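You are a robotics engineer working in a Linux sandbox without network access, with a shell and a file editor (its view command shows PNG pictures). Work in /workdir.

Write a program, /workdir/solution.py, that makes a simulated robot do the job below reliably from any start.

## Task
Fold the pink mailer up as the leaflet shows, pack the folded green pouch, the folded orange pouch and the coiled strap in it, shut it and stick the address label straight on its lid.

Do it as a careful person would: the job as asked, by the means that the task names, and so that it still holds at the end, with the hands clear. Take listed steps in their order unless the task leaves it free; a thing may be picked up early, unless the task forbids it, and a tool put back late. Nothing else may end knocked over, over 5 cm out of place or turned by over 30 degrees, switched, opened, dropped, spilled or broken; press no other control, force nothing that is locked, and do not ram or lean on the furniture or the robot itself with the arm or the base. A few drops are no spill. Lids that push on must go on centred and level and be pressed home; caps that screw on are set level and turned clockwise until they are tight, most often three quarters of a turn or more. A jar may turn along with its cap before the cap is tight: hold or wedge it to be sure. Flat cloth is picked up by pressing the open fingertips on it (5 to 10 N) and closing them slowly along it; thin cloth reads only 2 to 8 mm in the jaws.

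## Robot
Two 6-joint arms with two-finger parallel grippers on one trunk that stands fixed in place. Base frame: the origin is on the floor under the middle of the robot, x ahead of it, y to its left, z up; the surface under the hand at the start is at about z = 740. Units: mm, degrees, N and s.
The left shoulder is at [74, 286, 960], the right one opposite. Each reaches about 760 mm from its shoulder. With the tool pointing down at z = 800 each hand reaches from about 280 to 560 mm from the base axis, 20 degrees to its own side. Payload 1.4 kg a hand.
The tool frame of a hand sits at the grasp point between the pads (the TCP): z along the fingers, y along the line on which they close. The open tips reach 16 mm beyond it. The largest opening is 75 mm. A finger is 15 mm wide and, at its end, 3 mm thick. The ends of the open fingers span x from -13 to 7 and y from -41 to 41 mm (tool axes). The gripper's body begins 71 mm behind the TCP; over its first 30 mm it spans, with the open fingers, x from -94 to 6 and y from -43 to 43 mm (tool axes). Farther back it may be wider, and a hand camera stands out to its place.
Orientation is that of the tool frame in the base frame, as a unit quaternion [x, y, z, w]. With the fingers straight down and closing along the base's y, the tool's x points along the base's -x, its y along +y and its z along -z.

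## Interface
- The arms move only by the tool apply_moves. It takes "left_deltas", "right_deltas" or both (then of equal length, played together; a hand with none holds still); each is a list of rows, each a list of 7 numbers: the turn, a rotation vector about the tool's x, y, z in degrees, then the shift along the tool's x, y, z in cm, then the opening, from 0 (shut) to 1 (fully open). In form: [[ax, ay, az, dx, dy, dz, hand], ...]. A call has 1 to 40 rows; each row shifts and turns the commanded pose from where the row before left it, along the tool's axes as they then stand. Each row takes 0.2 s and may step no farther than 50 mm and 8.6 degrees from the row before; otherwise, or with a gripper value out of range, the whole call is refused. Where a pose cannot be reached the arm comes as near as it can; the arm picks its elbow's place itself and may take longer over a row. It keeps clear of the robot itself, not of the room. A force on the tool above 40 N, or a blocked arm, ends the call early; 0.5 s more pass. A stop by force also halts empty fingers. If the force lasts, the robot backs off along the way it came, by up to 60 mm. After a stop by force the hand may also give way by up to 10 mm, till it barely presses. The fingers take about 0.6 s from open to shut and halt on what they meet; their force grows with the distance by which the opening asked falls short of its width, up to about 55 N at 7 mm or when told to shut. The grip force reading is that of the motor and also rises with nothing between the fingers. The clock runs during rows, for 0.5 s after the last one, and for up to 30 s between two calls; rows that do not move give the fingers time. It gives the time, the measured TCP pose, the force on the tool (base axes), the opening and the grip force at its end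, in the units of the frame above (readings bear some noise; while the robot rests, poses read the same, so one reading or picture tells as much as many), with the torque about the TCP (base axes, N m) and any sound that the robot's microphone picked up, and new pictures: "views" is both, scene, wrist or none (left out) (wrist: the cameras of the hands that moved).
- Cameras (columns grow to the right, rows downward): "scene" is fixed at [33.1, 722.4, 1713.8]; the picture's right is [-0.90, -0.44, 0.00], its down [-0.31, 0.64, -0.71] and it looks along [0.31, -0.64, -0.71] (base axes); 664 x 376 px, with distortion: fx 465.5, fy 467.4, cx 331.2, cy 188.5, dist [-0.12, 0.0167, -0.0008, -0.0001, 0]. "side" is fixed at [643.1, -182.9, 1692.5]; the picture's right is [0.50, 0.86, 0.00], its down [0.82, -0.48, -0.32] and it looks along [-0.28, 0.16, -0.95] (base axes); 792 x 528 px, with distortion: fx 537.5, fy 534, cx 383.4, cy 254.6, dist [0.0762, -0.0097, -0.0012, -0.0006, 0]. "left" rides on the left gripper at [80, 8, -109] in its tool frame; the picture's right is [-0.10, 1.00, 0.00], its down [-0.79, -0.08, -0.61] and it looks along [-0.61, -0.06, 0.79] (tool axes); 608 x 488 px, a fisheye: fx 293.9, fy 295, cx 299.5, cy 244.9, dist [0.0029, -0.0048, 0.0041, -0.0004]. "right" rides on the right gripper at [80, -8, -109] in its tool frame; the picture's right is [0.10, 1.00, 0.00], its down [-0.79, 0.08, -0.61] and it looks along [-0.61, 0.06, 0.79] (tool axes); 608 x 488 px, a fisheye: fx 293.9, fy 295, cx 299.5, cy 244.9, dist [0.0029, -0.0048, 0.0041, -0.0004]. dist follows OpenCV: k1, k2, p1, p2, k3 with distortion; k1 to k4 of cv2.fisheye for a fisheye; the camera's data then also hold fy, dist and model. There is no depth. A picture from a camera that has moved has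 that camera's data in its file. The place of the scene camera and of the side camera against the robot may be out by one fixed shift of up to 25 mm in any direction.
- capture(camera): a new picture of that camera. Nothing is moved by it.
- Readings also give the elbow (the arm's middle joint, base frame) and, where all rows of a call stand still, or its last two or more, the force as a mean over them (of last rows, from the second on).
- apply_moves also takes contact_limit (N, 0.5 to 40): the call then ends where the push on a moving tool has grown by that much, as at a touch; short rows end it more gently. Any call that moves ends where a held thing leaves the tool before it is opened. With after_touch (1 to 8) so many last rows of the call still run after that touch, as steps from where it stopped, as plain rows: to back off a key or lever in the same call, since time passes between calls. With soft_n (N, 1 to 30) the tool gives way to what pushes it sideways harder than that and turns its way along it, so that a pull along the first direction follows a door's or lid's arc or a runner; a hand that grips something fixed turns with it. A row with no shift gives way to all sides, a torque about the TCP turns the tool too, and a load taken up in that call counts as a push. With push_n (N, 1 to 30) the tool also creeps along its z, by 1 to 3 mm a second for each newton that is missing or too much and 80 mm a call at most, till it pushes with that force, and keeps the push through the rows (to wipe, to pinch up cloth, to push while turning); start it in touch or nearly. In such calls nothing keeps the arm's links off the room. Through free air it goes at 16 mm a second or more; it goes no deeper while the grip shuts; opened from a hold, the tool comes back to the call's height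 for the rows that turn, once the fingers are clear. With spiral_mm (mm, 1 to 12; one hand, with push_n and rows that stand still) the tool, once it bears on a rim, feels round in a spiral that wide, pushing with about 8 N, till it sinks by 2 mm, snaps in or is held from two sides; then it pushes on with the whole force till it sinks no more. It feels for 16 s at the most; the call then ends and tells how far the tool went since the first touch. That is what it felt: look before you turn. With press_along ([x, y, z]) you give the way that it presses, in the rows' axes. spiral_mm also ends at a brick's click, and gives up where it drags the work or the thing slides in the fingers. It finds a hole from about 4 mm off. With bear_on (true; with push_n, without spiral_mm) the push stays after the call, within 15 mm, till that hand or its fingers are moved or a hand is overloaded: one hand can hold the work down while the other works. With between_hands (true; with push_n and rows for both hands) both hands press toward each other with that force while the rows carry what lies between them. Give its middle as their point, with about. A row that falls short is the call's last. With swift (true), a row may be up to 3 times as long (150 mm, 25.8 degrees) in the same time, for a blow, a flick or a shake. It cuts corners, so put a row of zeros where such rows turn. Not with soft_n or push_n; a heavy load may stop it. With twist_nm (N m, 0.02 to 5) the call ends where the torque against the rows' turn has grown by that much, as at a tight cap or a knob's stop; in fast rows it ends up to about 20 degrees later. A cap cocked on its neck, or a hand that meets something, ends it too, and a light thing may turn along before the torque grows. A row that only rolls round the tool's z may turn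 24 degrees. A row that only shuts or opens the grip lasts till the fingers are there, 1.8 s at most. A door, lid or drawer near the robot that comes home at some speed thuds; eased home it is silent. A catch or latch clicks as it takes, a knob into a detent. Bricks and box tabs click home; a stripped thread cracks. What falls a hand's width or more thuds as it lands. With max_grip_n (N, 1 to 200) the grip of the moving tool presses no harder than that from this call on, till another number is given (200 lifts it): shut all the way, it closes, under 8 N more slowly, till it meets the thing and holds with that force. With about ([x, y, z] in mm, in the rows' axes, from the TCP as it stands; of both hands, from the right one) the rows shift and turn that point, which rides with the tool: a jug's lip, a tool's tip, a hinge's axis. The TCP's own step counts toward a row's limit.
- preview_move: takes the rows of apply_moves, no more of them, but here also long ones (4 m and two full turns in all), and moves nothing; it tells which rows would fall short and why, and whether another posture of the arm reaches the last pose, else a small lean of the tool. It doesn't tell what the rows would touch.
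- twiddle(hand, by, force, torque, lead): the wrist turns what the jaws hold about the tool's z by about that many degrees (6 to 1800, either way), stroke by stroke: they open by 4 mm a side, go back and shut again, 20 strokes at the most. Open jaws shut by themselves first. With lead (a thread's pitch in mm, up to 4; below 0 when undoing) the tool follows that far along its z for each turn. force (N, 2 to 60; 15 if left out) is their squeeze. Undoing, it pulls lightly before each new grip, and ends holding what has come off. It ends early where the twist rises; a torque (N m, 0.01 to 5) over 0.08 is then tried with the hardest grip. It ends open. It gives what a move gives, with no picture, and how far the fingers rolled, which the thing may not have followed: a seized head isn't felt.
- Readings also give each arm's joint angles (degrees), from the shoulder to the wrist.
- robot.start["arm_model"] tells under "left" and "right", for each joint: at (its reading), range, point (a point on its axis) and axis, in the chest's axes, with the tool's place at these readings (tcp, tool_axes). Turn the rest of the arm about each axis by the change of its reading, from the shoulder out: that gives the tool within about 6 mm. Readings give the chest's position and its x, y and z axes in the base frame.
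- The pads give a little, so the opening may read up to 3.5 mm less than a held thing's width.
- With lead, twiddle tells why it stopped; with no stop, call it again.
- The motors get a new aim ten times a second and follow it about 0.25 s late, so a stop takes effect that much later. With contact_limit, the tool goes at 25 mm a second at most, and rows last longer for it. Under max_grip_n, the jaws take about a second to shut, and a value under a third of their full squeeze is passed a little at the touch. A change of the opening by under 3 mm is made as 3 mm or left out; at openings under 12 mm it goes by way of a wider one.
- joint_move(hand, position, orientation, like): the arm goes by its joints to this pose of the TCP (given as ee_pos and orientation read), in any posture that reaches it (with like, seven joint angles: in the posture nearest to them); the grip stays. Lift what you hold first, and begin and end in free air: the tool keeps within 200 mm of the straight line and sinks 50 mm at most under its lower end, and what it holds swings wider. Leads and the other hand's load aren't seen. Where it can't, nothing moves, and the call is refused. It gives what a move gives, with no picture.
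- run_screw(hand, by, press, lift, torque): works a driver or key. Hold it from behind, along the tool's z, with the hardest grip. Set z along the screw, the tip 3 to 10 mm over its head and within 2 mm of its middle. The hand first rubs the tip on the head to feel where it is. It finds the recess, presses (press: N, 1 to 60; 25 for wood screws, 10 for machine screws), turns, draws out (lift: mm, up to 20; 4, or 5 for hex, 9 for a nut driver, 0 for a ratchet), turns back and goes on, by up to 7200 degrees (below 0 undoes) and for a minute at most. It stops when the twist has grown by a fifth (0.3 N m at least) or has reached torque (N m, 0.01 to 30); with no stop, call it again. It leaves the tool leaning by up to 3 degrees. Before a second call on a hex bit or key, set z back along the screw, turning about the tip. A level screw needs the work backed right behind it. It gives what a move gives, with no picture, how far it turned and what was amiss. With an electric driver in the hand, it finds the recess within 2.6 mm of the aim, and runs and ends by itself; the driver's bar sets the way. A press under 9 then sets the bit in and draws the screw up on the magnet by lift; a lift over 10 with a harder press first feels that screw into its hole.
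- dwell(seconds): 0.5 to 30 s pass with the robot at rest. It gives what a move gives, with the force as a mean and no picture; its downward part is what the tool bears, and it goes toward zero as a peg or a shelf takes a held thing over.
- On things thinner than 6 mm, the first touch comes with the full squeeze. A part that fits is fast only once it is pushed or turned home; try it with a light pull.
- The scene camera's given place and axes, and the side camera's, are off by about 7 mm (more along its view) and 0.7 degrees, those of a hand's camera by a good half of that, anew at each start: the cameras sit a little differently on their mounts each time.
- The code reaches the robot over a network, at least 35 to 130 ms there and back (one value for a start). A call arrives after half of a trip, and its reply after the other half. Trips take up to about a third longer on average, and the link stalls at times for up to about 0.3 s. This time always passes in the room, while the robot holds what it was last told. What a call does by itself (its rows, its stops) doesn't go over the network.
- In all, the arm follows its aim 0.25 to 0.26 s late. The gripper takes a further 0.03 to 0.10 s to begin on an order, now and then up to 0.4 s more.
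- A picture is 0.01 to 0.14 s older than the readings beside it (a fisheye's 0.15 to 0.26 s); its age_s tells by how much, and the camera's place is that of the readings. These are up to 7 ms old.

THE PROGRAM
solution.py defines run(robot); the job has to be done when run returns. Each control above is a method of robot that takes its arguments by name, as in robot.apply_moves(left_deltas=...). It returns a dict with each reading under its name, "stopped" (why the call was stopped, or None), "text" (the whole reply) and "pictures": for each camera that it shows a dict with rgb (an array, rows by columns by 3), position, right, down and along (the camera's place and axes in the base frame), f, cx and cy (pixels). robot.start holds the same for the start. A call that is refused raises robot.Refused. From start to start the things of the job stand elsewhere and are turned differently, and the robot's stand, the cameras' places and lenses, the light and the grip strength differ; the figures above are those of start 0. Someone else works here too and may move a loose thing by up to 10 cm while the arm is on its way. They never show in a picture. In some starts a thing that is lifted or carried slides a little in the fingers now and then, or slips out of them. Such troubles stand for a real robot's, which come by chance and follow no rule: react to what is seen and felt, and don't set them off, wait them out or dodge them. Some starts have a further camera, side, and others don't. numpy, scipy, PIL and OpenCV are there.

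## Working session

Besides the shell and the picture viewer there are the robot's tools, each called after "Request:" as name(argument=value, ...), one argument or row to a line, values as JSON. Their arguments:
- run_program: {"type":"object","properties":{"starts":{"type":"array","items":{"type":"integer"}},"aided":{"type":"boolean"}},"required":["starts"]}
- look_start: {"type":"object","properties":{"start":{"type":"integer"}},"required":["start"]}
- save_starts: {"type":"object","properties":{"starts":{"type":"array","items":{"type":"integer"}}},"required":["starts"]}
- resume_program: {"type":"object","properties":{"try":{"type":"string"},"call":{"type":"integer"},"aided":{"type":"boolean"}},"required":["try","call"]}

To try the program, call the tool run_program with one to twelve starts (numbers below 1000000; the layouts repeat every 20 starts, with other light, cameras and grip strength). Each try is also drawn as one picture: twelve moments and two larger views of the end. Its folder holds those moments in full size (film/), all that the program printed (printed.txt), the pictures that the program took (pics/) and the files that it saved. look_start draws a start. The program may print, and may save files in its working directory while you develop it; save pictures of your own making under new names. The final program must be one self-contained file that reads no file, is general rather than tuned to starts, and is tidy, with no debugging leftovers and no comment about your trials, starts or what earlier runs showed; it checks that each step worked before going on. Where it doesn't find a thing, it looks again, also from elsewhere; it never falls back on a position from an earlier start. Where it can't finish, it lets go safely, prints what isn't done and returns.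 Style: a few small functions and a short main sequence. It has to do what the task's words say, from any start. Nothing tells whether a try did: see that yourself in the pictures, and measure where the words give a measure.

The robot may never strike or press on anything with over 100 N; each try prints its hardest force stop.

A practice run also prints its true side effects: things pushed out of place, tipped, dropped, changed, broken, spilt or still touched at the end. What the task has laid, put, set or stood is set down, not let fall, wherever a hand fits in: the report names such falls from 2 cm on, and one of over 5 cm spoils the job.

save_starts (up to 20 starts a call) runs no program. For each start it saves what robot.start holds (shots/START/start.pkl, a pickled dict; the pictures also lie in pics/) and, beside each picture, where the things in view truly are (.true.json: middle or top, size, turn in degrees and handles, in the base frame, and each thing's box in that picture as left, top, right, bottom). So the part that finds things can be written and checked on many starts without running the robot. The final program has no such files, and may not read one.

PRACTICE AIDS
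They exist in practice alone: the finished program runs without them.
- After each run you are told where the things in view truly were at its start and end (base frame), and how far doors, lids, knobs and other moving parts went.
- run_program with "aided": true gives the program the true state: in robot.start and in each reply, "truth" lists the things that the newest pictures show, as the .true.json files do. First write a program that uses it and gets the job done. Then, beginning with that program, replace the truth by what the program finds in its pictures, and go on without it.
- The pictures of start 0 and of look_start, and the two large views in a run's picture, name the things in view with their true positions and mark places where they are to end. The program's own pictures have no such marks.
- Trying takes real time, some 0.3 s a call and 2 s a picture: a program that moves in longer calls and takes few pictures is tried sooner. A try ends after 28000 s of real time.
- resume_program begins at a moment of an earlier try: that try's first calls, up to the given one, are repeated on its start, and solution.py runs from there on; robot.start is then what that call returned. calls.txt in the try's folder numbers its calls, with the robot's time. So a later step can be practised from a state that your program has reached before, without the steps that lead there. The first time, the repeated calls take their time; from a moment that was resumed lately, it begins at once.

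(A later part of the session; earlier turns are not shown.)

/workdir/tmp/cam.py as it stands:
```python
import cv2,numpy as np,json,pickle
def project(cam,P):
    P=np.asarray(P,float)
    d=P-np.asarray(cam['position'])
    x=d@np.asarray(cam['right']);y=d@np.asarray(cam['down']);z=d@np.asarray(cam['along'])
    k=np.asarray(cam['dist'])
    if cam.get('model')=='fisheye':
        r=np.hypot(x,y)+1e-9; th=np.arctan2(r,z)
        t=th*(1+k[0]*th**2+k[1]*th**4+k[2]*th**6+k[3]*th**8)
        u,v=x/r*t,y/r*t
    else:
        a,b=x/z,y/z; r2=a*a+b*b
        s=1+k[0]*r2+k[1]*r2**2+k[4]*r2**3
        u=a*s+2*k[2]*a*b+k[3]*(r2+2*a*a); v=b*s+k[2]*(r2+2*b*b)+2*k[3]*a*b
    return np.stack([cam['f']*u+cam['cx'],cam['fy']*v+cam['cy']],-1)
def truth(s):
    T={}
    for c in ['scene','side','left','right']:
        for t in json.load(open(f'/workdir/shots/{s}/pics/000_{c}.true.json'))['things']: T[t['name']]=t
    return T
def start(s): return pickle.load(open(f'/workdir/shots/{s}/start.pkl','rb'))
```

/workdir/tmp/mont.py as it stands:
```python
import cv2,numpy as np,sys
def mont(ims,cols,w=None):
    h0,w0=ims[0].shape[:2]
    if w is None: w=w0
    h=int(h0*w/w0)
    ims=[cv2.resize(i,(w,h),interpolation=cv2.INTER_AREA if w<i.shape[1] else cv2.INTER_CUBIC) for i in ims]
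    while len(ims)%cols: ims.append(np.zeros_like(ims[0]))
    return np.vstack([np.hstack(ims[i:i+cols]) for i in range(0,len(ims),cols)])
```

```bash
cd /workdir; ls runs/002_start0 runs/002_start0/pics; cut -c1-400 runs/002_start0/printed.txt; head -c 1200 runs/002_start0/calls.txt
```

```text
runs/002_start0:
calls.txt
film
film.png
pics
printed.txt
solution.py

runs/002_start0/pics:
000_left.json
000_left.png
000_right.json
000_right.png
000_scene.json
000_scene.png
000_side.json
000_side.png
001_left.json
001_left.png
001_scene.json
001_scene.png
018_right.json
018_right.png
019_left.json
019_left.png
020_scene.json
020_scene.png
021_side.json
021_side.png
024_right.json
024_right.png
025_left.json
025_left.png
028_right.json
028_right.png
029_left.json
029_left.png
031_right.json
031_right.png
032_left.json
032_left.png
/workdir/runs/002_start0 ['.link', 'solution.py', 'printed.txt', 'pics'] True ['Refused', 'start']
goto left [300. 150. 950.] err [ 0.3  0.2 -0.6] [ 0.2  0.2 -0.1] [-3.5, 1.2, -0.8] 1.6 None 2.12
time_s: 1.6
left_ee_pos: [300.3, 150.2, 949.4]
left_orientation: [0.001, 1.0, 0.002, -0.002]
left_ft_force: [-3.5, 1.2, -0.8]
left_wrist_torque: [0.0, -0.08, 0.04]
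left_finger_gap: 75.0
left_grasp_force: 0.1
left_joint angles: [27.9, 11.4, 0.0, 99.0, 69.8, 90.1, 27.8]
left_elbow: [124.0, 265.9, 1219.0]
right_ee_pos: [319.9, -231.7, 954.9]
right_orientation: [0.001, 1.0, 0.003, 0.0]
right_ft_force: [0.0, 0.1, -0.1]
right_wrist_torque: [0.01, 0.02, 0.05]
right_finger_gap: 75.0
right_grasp_force: 0.1
right_joint angles: [12.5, 8.7, 0.0, 100.9, 70.3, 89.7, 12.6]
right_elbow: [119.0, -287.0, 1220.9]
left joints allow a turn about the tool's z of: [150.0, -90.0]
chest position: [0.0, -0.1, 959.9]
chest axes: [[1.0, 0.0, 0.0], [0.0, 1.0, 0.0], [0.0, 0.0, 1.0]]
{'stopped': None, 'time_s': 1.6, 'left_ee_pos': [300.3, 150.2, 949.4], 'left_orientation': [0.001, 1.0, 0.002, -0.002], 'left_ft_force': [-3.5, 1.2, -0.8], 'left_wrist_torque': [0.0, -0.08, 0.04], 'left_finger_gap': 75.0, 'left_grasp_force': 0.1, 'left_joint angles': [27.9, 11.4, 0.0, 99.0, 69.8, 90.1, 27.8], 'left_elbow': [124.0, 265.9, 1219.0], 'right_ee_pos': [319.9, -231.7, 954.9], 'right_orie
goto left [300. 150. 950.] err [ 0.7  0.1 -0.6] [ 0.2  0.  -0.1] [-0.5, 0.2, -0.2] 2.4 None 0.53
goto left [300. 150. 950.] err [ 0.7  0.1 -0.6] [ 0.2  0.  -0.1] [-1.2, -0.7, 0.9] 3.1 None 0.51
goto left [300. 150. 950.] err [ 0.8  0.1 -0.6] [ 0.2  0.  -0.1] [0.3, -0.1, -1.3] 3.9 None 0.49
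goto left [300. 150. 850.] err [ 0.5 -0.8  1.2] [ 0.  -0.3 -0.1] [-0.1, -0.8, 1.4] 5.2 None 0.86
goto left [400. 150. 850.] err [-0.9 -0.3  0.4] [ 0.1 -0.3  0. ] [-4.0, 0.6, 0.6] 6.5 None 0.89
goto left [300. 150. 850.] err [ 1.1  1.6 -1.5] [0.3 0.1 0. ] [3.1, -0.8, -0.4] 7.9 None 0.9
goto left [302. 150. 850.] err [-0.7  2.2 -1.8] [0.5 0.3 0. ] [-1.7, 0.3, -0.3] 8.7 None 0.7
goto left [304. 150. 850.] err [-0.7  2.  -1.2] [0.2 0.1 0.2] [-2.8, -1.0, 0.7] 9.4 None 0.51
goto left [306. 150. 850.] err [ 0.1  0.4 -0.6] [ 0.1 -0.1  0.1] [-1.6, -0.2, -0.2] 10.2 None 0.51
goto left [308. 150. 850.] err [-0.8  0.2 -0.3] [ 0.1 -0.2  0. ] [-1.2, -0.1, 0.1] 10.9 None 0.52
goto left [310. 150. 850.] err [-0.1 -0.1  0.1] [ 0.1 -0.2  0. ] [-1.0, -1.1, 0.5] 11.7 None 0.51
[310.0, 149.8, 850.1]
goto left [330.  60. 860.] err [1.6 2.7 0.3] [-0.1 -0.2 -0.1] [-3.2, 2.3, -1.0] 15.6 None 1.07
goto right [ 330. -160.  900.] err [0.8 0.3 2.1] [-0.2 -0.3 -0.5] [-0.6, -0.3, 1.2] 18.9 None 1.93
goto left [330.  60. 860.] err [1.4 1.8 0.1] [-0.1 -0.2 -0.1] [1.9, -0.5, 0.5] 20.3 None 0.65
goto left [330.  60. 860.] err [1.3 1.8 0. ] [-0.1 -0.2 -0.1] [1.6, -0.2, 0.1] 21.0 None 0.39
goto left [330.  60. 860.] err [-0.4  1.1 -2.5] [0.1 0.2 0.4] [-0.3, 1.0, -1.9] 24.3 None 1.91
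goto left [330.  60. 860.] err [-0.3  1.1 -2.2] [0.2 0.2 0.1] [0.5, -1.1, 0.0] 25.7 None 0.79
{'stopped': None, 'text': 'left hand would fall short: row 1 (row 1: the arm would meet the other arm; short by 454.0 mm and 0.0 degrees; no clear posture reaches the last pose from here)', 'left hand would fall short': 'row 1 (row 1: the arm would meet the other arm; short by 454.0 mm and 0.0 degrees; no clear posture reaches the last pose from here)', 'truth': [{'name': 'pink mailer', 'centre': 
1 1.6 s apply_moves
2 2.4 s apply_moves
3 3.1 s apply_moves
4 3.9 s apply_moves
5 5.2 s apply_moves
6 6.5 s apply_moves
7 7.9 s apply_moves
8 8.7 s apply_moves
9 9.4 s apply_moves
10 10.2 s apply_moves
11 10.9 s apply_moves
12 11.7 s apply_moves
13 14.2 s dwell
14 15.6 s apply_moves
15 18.9 s apply_moves
16 18.9 s capture
17 19.0 s capture
18 19.1 s capture
19 19.1 s capture
20 20.3 s apply_moves
21 21.0 s apply_moves
22 21.1 s capture
23 21.1 s capture
24 24.3 s apply_moves
25 24.3 s capture
26 24.4 s capture
27 25.7 s apply_moves
28 25.8 s capture
29 25.8 s capture
30 25.9 s preview_move
```

```bash
cd /workdir; python3 -c "
import sys;sys.path.insert(0,'tmp')
from mont import *
P='runs/002_start0/pics/'
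cv2.imwrite('tmp/o.png',mont([cv2.imread(P+n+'.png') for n in ['018_right','024_right','028_right','031_right','019_left','025_left']],3,608))
"; cat runs/002_start0/pics/018_right.json
```

```text
{"position": [337.8, -287.7, 946.4], "right": [-0.9956, -0.0711, -0.061], "down": [-0.0795, 0.2973, 0.9515], "along": [-0.0495, 0.9521, -0.3016], "f": 293.9, "cx": 299.5, "cy": 244.9, "fy": 295.0, "dist": [0.0029, -0.0048, 0.0041, -0.0004], "model": "fisheye", "age_s": 0.225}
```

View /workdir/tmp/o.png

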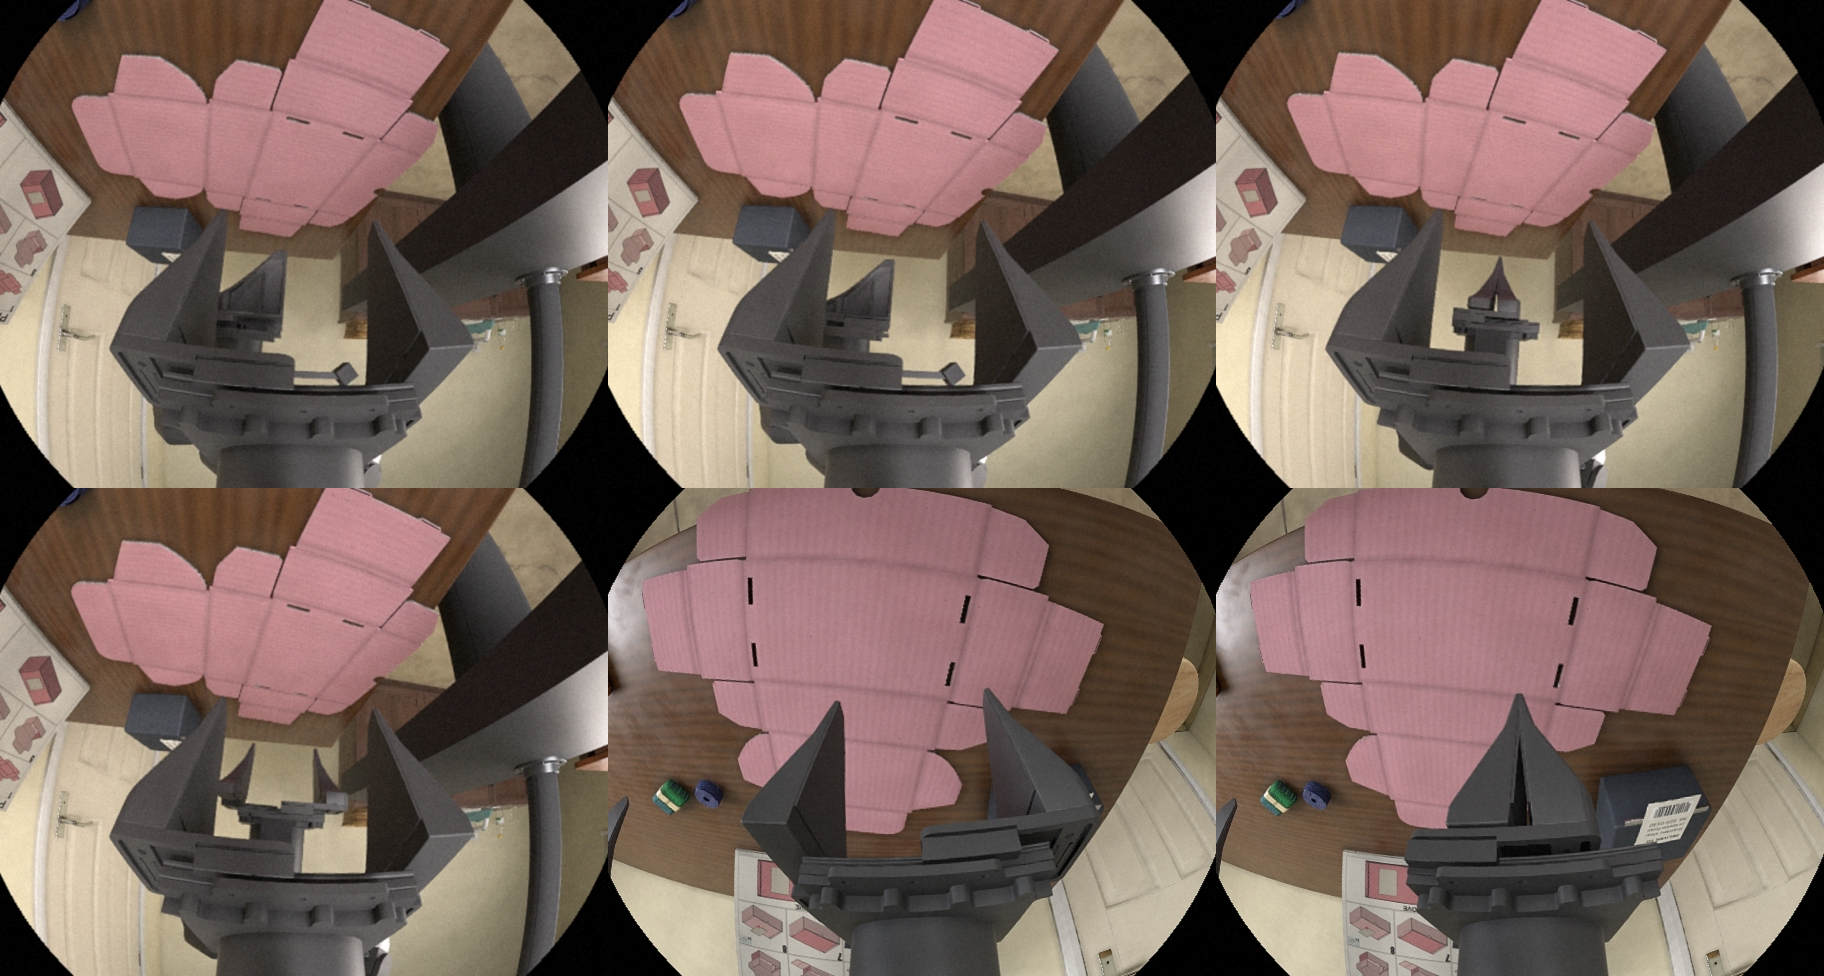

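```bash
cd /workdir
cat > solution.py <<'E'
import numpy as np, os, time, pickle
from scipy.spatial.transform import Rotation as Rot

def run(robot):
    s = robot.start
    cmd = {h: (np.array(s[h+'_ee_pos']), Rot.from_quat(s[h+'_orientation'])) for h in ('left','right')}
    def go(h, p, R, g=1, **kw):
        p0, R0 = cmd[h]
        p = np.array(p, float)
        rv = (R0.inv()*R).as_rotvec()
        n = int(max(1, np.ceil(np.linalg.norm(p-p0)/25), np.ceil(np.degrees(np.linalg.norm(rv))/7)))
        rows = []
        Rc = R0
        for i in range(n):
            d = Rc.inv().apply((p-p0)/n)
            rows.append([*np.degrees(rv/n), *(d/10), g])
            Rc = Rc*Rot.from_rotvec(rv/n)
        t=time.time()
        r = robot.apply_moves(**{h+'_deltas': [[float(x) for x in q] for q in rows]}, **kw)
        cmd[h] = (p, R)
        print('goto', h, p, 'err', (np.array(r[h+'_ee_pos'])-p).round(1), np.degrees((Rot.from_quat(r[h+'_orientation'])*R.inv()).as_rotvec()).round(1), r[h+'_ft_force'], r['time_s'], r['stopped'], round(time.time()-t,2))
        return r
    D = Rot.from_quat([0,1,0,0])
    go('left', [330, 60, 920], D)
    go('right', [330, -130, 880], Rot.from_euler('x',35,degrees=True)*Rot.from_euler('z',90,degrees=True)*D)
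    go('right', [330, -30, 840], Rot.from_euler('x',35,degrees=True)*Rot.from_euler('z',90,degrees=True)*D)
    robot.capture(camera='right')
    go('left', [350, 60, 920], Rot.from_euler('z',-90,degrees=True)*D, 1)
    robot.capture(camera='right')
    go('left', [350, 60, 920], Rot.from_euler('z',-90,degrees=True)*D, 0)
    go('left', [350, 60, 920], Rot.from_euler('z',-90,degrees=True)*D, 0)
    robot.capture(camera='right')
    go('left', [350, 60, 920], Rot.from_euler('z',-45,degrees=True)*D, 1)
    robot.capture(camera='right')
    go('right', [330, -200, 880], Rot.from_euler('x',35,degrees=True)*Rot.from_euler('z',90,degrees=True)*D)
    go('right', [285, -170, 775], Rot.from_euler('x',45,degrees=True)*Rot.from_euler('z',90,degrees=True)*D)
    robot.capture(camera='right')
    go('right', [285, -170, 875], D)
    go('right', [520, -100, 875], D)
    go('right', [600, -20, 875], Rot.from_euler('y',-30,degrees=True)*D)
    robot.capture(camera='right')
    go('left', [400, 215, 870], Rot.from_euler('y',-30,degrees=True)*D)
    go('left', [430, 215, 800], Rot.from_euler('y',-50,degrees=True)*D)
    robot.capture(camera='left')
E
```

```text
(no output)
```

Request:
run_program(
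  starts=[0],
)

```text
start 0: the program ran to its end; ended at 27 s after 21 calls; force stops 0; side effects: none; picture: runs/003_start0/film.png
truly, at the start (base frame, mm): pink mailer middle [322.0, 18.0, 741.0], turned -101.0 degrees; folded green pouch middle [537.0, -334.0, 749.0], turned -61.0 degrees; pink mailer inside top [326.0, 17.0, 743.0], turned -101.0 degrees; folded orange pouch middle [294.0, -346.0, 749.0], turned -180.0 degrees; coiled strap middle [521.0, -231.0, 749.0], turned 83.0 degrees; address label middle [503.0, 215.0, 815.0], turned -86.0 degrees; pink mailer front wall middle [237.0, 35.0, 741.0], turned to 0.0 degrees (shut 90.0, open 0.0); pink mailer right inner wall middle [284.0, -172.0, 741.0], turned to 0.0 degrees (shut 90.0, open 0.0); pink mailer right wall top middle [291.0, -139.0, 741.0], turned to 0.0 degrees (shut 90.0, open 0.0); pink mailer left front ear middle [260.0, 150.0, 741.0], turned to -0.0 degrees (shut 90.0, open 0.0); pink mailer left outer wall middle [346.0, 142.0, 741.0], turned to -0.0 degrees (shut 90.0, open 0.0); pink mailer right outer wall middle [297.0, -106.0, 741.0], turned to -0.0 degrees (shut 90.0, open 0.0); pink mailer right back ear middle [383.0, -114.0, 741.0], turned to 0.0 degrees (shut 90.0, open 0.0); pink mailer right front ear middle [215.0, -81.0, 741.0], turned to -0.0 degrees (shut 90.0, open 0.0); pink mailer back wall middle [407.0, 1.0, 741.0], turned to -0.0 degrees (shut 90.0, open 0.0); pink mailer left wall top middle [353.0, 175.0, 741.0], turned to 0.0 degrees (shut 90.0, open 0.0)
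truly, at the end (base frame, mm): pink mailer middle [322.0, 18.0, 741.0], turned -101.0 degrees; folded green pouch middle [537.0, -334.0, 749.0], turned -61.0 degrees; pink mailer inside top [326.0, 17.0, 743.0], turned -101.0 degrees; folded orange pouch middle [294.0, -346.0, 749.0], turned -180.0 degrees; coiled strap middle [521.0, -231.0, 749.0], turned 83.0 degrees; address label middle [503.0, 215.0, 815.0], turned -86.0 degrees; pink mailer left front ear middle [260.0, 150.0, 741.0], turned to -0.0 degrees (shut 90.0, open 0.0); pink mailer left inner wall middle [359.0, 208.0, 741.0], turned to 0.0 degrees (shut 90.0, open 0.0); pink mailer tuck flap middle [571.0, -31.0, 741.0], turned to -0.0 degrees (shut 90.0, open 0.0); pink mailer left wall top middle [353.0, 175.0, 741.0], turned to 0.0 degrees (shut 90.0, open 0.0); pink mailer left outer wall middle [346.0, 142.0, 741.0], turned to -0.0 degrees (shut 90.0, open 0.0); pink mailer lid middle [491.0, -16.0, 741.0], turned to -0.0 degrees (shut 90.0, open 0.0); pink mailer right lid wing middle [471.0, -121.0, 741.0], turned to 0.0 degrees (shut 90.0, open 0.0); pink mailer left lid wing middle [512.0, 89.0, 741.0], turned to 0.0 degrees (shut 90.0, open 0.0); pink mailer left back ear middle [429.0, 116.0, 741.0], turned to 0.0 degrees (shut 90.0, open 0.0); pink mailer back wall middle [407.0, 1.0, 741.0], turned to -0.0 degrees (shut 90.0, open 0.0)
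truly, parts that move: pink mailer front wall turns from 90 (shut) to 0 (open) degrees: 0 at the start, 0 to 0 on the way, 0 at the end; pink mailer right inner wall turns from 90 (shut) to 0 (open) degrees: 0 at the start, 0 to 0 on the way, 0 at the end; pink mailer right wall top turns from 90 (shut) to 0 (open) degrees: 0 at the start, 0 to 0 on the way, 0 at the end; pink mailer left front ear turns from 90 (shut) to 0 (open) degrees: -0 at the start, -0 to -0 on the way, -0 at the end; pink mailer left outer wall turns from 90 (shut) to 0 (open) degrees: -0 at the start, -0 to -0 on the way, -0 at the end; pink mailer right outer wall turns from 90 (shut) to 0 (open) degrees: -0 at the start, -0 to -0 on the way, -0 at the end; pink mailer right back ear turns from 90 (shut) to 0 (open) degrees: 0 at the start, 0 to 0 on the way, 0 at the end; pink mailer right front ear turns from 90 (shut) to 0 (open) degrees: -0 at the start, -0 to -0 on the way, -0 at the end
goto left [330.  60. 920.] err [-1.7  0.   0.6] [ 0.2 -0.2  0. ] [-3.7, 2.0, 0.0] 1.2 None 0.76
goto right [ 330. -130.  880.] err [ 1.4 -1.2  2.6] [-0.2 -0.1 -0.5] [-1.9, -0.7, 0.2] 4.5 None 2.02
goto right [330. -30. 840.] err [-1.1 -1.9  1.1] [ 0.1  0.2 -0.2] [-0.4, -1.4, 1.6] 6.1 None 0.93
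goto left [350.  60. 920.] err [1.2 4.3 2.1] [-0.8 -2.3 46.7] [-1.5, 3.7, 0.0] 8.1 None 1.43
goto left [350.  60. 920.] err [-6.7  0.3  1. ] [-0.3 -0.8 45.6] [-0.7, 1.0, -0.5] 9.3 None 0.76
goto left [350.  60. 920.] err [-6.8  0.3  1. ] [-0.3 -0.8 45.6] [0.2, -0.5, 0.3] 10.0 None 0.47
goto left [350.  60. 920.] err [-11.1   0.1  -1.8] [ 0.6  0.3 44.9] [-2.1, 0.4, -2.5] 12.0 None 1.27
goto right [ 330. -200.  880.] err [-2.8 -0.1 -1. ] [-0.4  0.6 -0.2] [-0.7, 0.4, -0.1] 14.0 None 1.23
goto right [ 285. -170.  775.] err [ 1.  -0.2  2.9] [-0.3 -0.4 -0.2] [1.0, -1.1, 2.0] 15.6 None 0.96
goto right [ 285. -170.  875.] err [-0.2 -0.1  0.9] [-0.1  0.   0. ] [0.5, 0.2, -0.3] 19.3 None 2.06
goto right [ 520. -100.  875.] err [-14.   -1.9   0.9] [ 1.6 -4.4 -0.3] [-5.4, -2.3, -1.3] 21.6 None 1.35
goto right [600. -20. 875.] err [-31.1 -10.   -1.4] [-0.1  0.3 -0.3] [7.4, 4.1, 1.0] 23.2 None 0.77
goto left [400. 215. 870.] err [-135.   -10.4    1. ] [ 0.1  0.4 45. ] [1.5, -0.9, 0.0] 25.4 None 1.16
goto left [430. 215. 800.] err [-1.532e+02 -1.000e-01  3.450e+01] [-4.   9.4 44.9] [0.6, -0.6, 1.5] 26.5 None 0.82
```

```bash
cd /workdir; ls runs/003_start0/pics | grep png; python3 -c "
import sys,glob;sys.path.insert(0,'tmp')
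from mont import *
F=sorted(glob.glob('runs/003_start0/pics/*.png'))[4:]
cv2.imwrite('tmp/o.png',mont([cv2.imread(n) for n in F[:6]],3,608))
"
```

```text
000_left.png
000_right.png
000_scene.png
000_side.png
005_right.png
007_right.png
010_right.png
013_right.png
016_right.png
021_right.png
025_left.png
```

View /workdir/tmp/o.png

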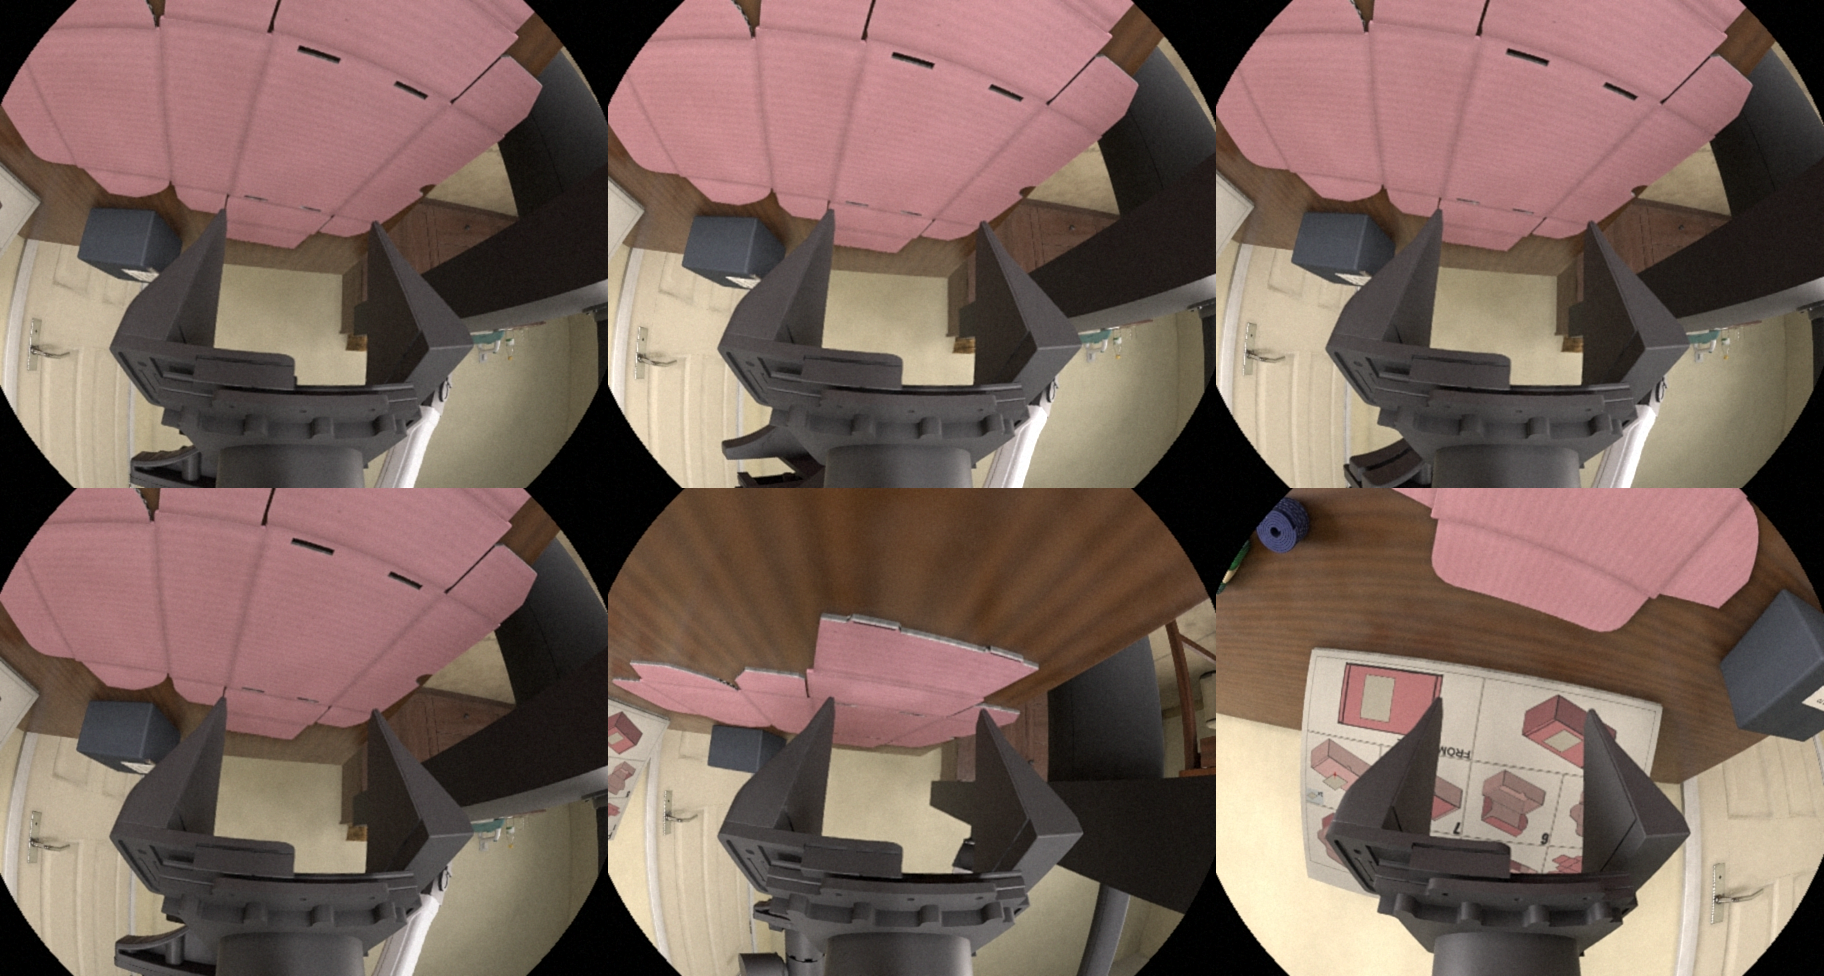

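```bash
cd /workdir; python3 -c "
import sys,glob;sys.path.insert(0,'tmp')
from mont import *
P='runs/002_start0/pics/'
a=[cv2.imread(P+n+'.png')[235:395,200:380] for n in ['024_right','028_right','031_right']]
g=lambda i:(255*(i/255.)**0.55).astype(np.uint8)
top=mont([g(i) for i in a],3,600)
b=[cv2.imread(P+n+'.png')[190:400,x:x+315] for n,x in [('019_left',110),('025_left',150)]]
bot=mont([g(i) for i in b],2,900)
cv2.imwrite('tmp/o.png',np.vstack([top,bot]))
"
```

```text
(no output)
```

View /workdir/tmp/o.png

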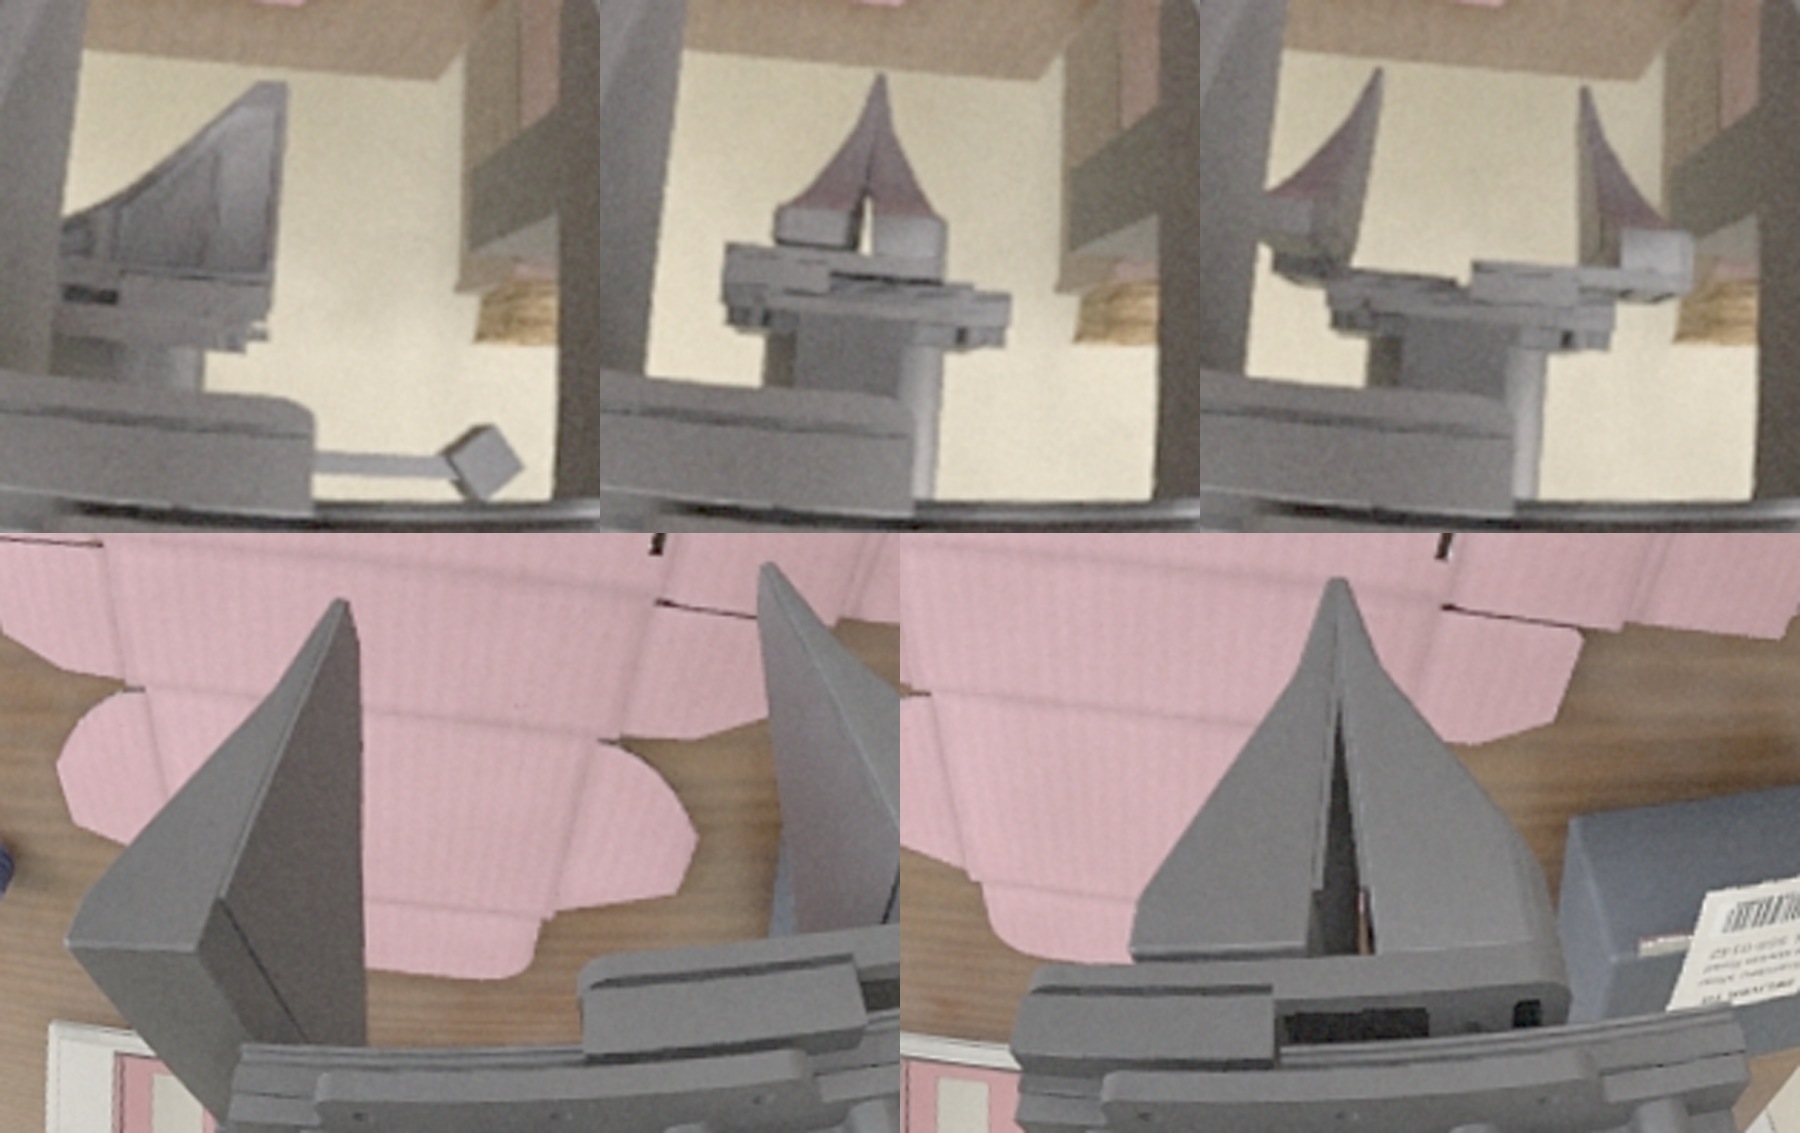

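```bash
cd /workdir; mkdir -p dev; cat > dev/lib.py <<'E'
import numpy as np, cv2, pickle, os
from scipy.spatial.transform import Rotation as Rot
np.set_printoptions(precision=1, suppress=True, linewidth=200)
HANDS = ('left', 'right')
def unit(v):
    v = np.asarray(v, float); return v/np.linalg.norm(v)
def rot(axis, deg):
    return Rot.from_rotvec(unit(axis)*np.radians(deg)).as_matrix()
def pose(R=None, p=(0,0,0)):
    T = np.eye(4); T[:3,3] = p
    if R is not None: T[:3,:3] = R
    return T
def inv(T): return pose(T[:3,:3].T, -T[:3,:3].T@T[:3,3])
def tf(T, P): return np.asarray(P, float)@T[:3,:3].T+T[:3,3]
def turn_about(point, axis, deg):
    R = rot(axis, deg); return pose(R, np.asarray(point)-R@point)
def rotvec(R): return np.degrees(Rot.from_matrix(R).as_rotvec())
def expm(x): return pose(Rot.from_rotvec(np.radians(x[3:6])).as_matrix(), x[:3])
def blend(A, B, s):
    return pose(A[:3,:3]@Rot.from_rotvec(np.radians(rotvec(A[:3,:3].T@B[:3,:3]))*s).as_matrix(), A[:3,3]*(1-s)+B[:3,3]*s)
DOWN = np.diag([-1.,1,-1])
X, Y, Z = np.eye(3)
J = [0,1,3,4,5,6]
class Arm:
    def __init__(self, start, hand):
        m = start['arm_model'][hand]
        C = pose(np.array(start['chest axes']).T, start['chest position'])
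        self.at = np.array(m['at'])[J]; self.range = np.array(m['range'])[J]
        self.point = tf(C, np.array(m['point'])[J]); self.axis = np.array([unit(C[:3,:3]@m['axis'][j]) for j in J])
        self.tool = read_pose(start, hand)
    def fk(self, q, jac=False):
        T = np.eye(4); P=[]; A=[]
        for p, a, d in zip(self.point, self.axis, np.asarray(q)-self.at):
            P.append(tf(T,p)); A.append(T[:3,:3]@a)
            T = T@turn_about(p, a, d)
        T = T@self.tool
        if not jac: return T
        P=np.array(P);A=np.array(A)
        return T, np.vstack([np.cross(A, T[:3,3]-P).T*np.pi/180, A.T]), P, A
    def ik(self, T, q=None):
        if q is None:
            d = T[:3,3]-120*T[:3,2]-self.point[0]
            q = np.array([np.degrees(np.arctan2(d[1],d[0]))*self.axis[0][2], 30, 90, 50, 90, 0.])
        q = np.array(q, float); W = np.array([1,1,1,3,3,3.])
        for _ in range(60):
            F, Jm, _, _ = self.fk(q, True)
            e = np.r_[T[:3,3]-F[:3,3], rotvec(T[:3,:3]@F[:3,:3].T)]*W
            if np.abs(e).max() < 0.05: break
            A = Jm*W[:,None]
            dq = np.linalg.solve(A.T@A+0.05*np.eye(6), A.T@e)
            q = q+dq*min(1, 20/np.abs(dq).max())
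        margin = np.minimum(q-self.range[:,0], self.range[:,1]-q).min()
        return q, (margin if np.abs(e).max() < 1 else -99)
def read_pose(r, h): return pose(Rot.from_quat(r[h+'_orientation']).as_matrix(), r[h+'_ee_pos'])
def cam_pose(c):
    R = np.array([c['right'], c['down'], c['along']], float).T
    u,_,v = np.linalg.svd(R)
    return pose(u@v, c['position'])
def project(c, P):
    """camera-frame points -> pixels"""
    x, y, z = np.moveaxis(np.asarray(P, float), -1, 0); k = c['dist']
    if c.get('model') == 'fisheye':
        r = np.hypot(x,y)+1e-9; t = np.arctan2(r,z); t2=t*t
        s = t*(1+t2*(k[0]+t2*(k[1]+t2*(k[2]+t2*k[3]))))/r
        u, v = x*s, y*s
    else:
        a, b = x/z, y/z; r2 = np.minimum(a*a+b*b, 2)
        s = 1+r2*(k[0]+r2*(k[1]+r2*k[4]))
        u = a*s+2*k[2]*a*b+k[3]*(r2+2*a*a); v = b*s+k[2]*(r2+2*b*b)+2*k[3]*a*b
    return np.stack([c['f']*u+c['cx'], c['fy']*v+c['cy']], -1)
def rays(c, px):
    K = np.array([[c['f'],0,c['cx']],[0,c['fy'],c['cy']],[0,0,1.]]); px=np.asarray(px,float); sh=px.shape[:-1]; px=px.reshape(-1,2)
    if c.get('model') == 'fisheye':
        m = (px-[c['cx'],c['cy']])/[c['f'],c['fy']]; s = np.linalg.norm(m,axis=1)+1e-9; t=s.copy(); k=c['dist']
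        for _ in range(6):
            t2=t*t; t = s/(1+t2*(k[0]+t2*(k[1]+t2*(k[2]+t2*k[3]))))
        d = np.c_[m/s[:,None]*np.sin(t)[:,None], np.cos(t)]
    else:
        d = np.c_[cv2.undistortPoints(px[:,None], K, np.array(c['dist'],float))[:,0], np.ones(len(px))]
        d /= np.linalg.norm(d,axis=1)[:,None]
    return d.reshape(*sh,3)
class Bot:
    def __init__(self, robot):
        self.robot = robot; self.last = robot.start; self.log=[]
        s0 = robot.start if 'arm_model' in robot.start else pickle.load(open('/workdir/shots/0/start.pkl','rb'))
        self.arm = {h: Arm(s0, h) for h in HANDS}
        self.cmd = {h: read_pose(robot.start, h) for h in HANDS}
        self.grip = {h: min(1,robot.start[h+'_finger_gap']/75) for h in HANDS}
        self.n=0
    def q(self, h): return np.array(self.last[h+'_joint angles'])[J]
    def at(self, h): return read_pose(self.last, h)
    def rows(self, paths, grips=None, step=25, turn=7, **kw):
        """paths: {hand: [T...]} of equal length"""
        n = max(len(p) for p in paths.values()); seq = {h: [] for h in paths}; prev = {h: self.cmd[h] for h in paths}
        for i in range(n):
            nxt = {h: p[min(i,len(p)-1)] for h,p in paths.items()}
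            m = int(max(1, *[np.ceil(max(np.linalg.norm(nxt[h][:3,3]-prev[h][:3,3])/step, np.linalg.norm(rotvec(prev[h][:3,:3].T@nxt[h][:3,:3]))/turn)-1e-6) for h in paths]))
            for h in paths: seq[h] += [blend(prev[h], nxt[h], (k+1)/m) for k in range(m)]
            prev = nxt
        for h,g in (grips or {}).items(): self.grip[h] = g
        N = len(next(iter(seq.values())))
        for i in range(0, N, 40):
            args = {}
            for h in seq:
                out = []
                for T in seq[h][i:i+40]:
                    D = inv(self.cmd[h])@T; self.cmd[h] = T
                    out.append([float(x) for x in (*rotvec(D[:3,:3]), *(D[:3,3]/10), self.grip[h])])
                args[h+'_deltas'] = out
            r = self.last = self.robot.apply_moves(**args, **kw); self.n+=1
            short = [k for k in r if 'short' in k]
            if r['stopped'] or short:
                print('  !!', r['stopped'], [(k, r[k]) for k in short])
                for h in seq: self.cmd[h] = self.at(h)
                break
        return r
    def go(self, h, T, grip=None, **kw):
        return self.rows({h: T if isinstance(T, list) else [T]}, None if grip is None else {h: grip}, **kw)
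    def say(self, h, tag=''):
        A=self.at(h); C=self.cmd[h]
        print(f"[{self.n}] {tag} {h} at {A[:3,3]} err {A[:3,3]-C[:3,3]} {rotvec(A[:3,:3]@C[:3,:3].T)} F {np.array(self.last[h+'_ft_force'])} gap {self.last[h+'_finger_gap']} t {self.last['time_s']}")
    def snap(self, cam, tag=''):
        r = self.robot.capture(camera=cam); self.n+=1
        rec = dict(r['pictures'][cam]); rec.update(cam=cam, tag=tag, n=self.n, read={k:v for k,v in self.last.items() if k not in ('pictures','text','truth','arm_model')}, truth=r.get('truth'))
        pickle.dump(rec, open(f'snap_{self.n:04d}_{cam}.pkl','wb'))
        return rec
def truth(r): return {t['name'].replace('pink mailer ',''): t for t in r['truth']}
def mailer_frame(r):
    m = truth(r)['pink mailer']; return pose(rot(Z, m['yaw']), [*m['centre'][:2], 740])
E
cat > solution.py <<'E'
import sys; sys.path.insert(0,'/workdir/dev')
from lib import *
def run(robot):
    b = Bot(robot); M = mailer_frame(robot.start)
    rng = np.random.default_rng(1)
    park = {'left': pose(DOWN,[300,380,960]), 'right': pose(DOWN,[300,-380,960])}
    b.rows({h:[park[h]] for h in HANDS})
    for h,sg in (('left',-1),('right',1)):
        k=0
        while k<14:
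            p = tf(M,[sg*rng.uniform(-30,120), rng.uniform(-30,130), rng.uniform(60,160)])
            az = np.degrees(np.arctan2(p[1]+sg*300,p[0]-60))
            R = rot(Z,az)@rot(Y,rng.uniform(-40,8))@rot(X,rng.uniform(-30,30))@rot(Z,rng.uniform(-80,80))@DOWN
            T = pose(R,p)
            if p[0]<290 or min(b.arm[h].ik(blend(b.cmd[h],T,s))[1] for s in (.25,.5,.75,1))<6: continue
            k+=1
            b.go(h,T); b.go(h,T)
            e=inv(b.arm[h].fk(b.q(h)))@b.at(h)
            print(h,b.q(h),'fk err',e[:3,3],rotvec(e[:3,:3]))
            b.snap(h)
        b.go(h,park[h])
    b.snap('side');b.snap('scene')
E
```

```text
(no output)
```

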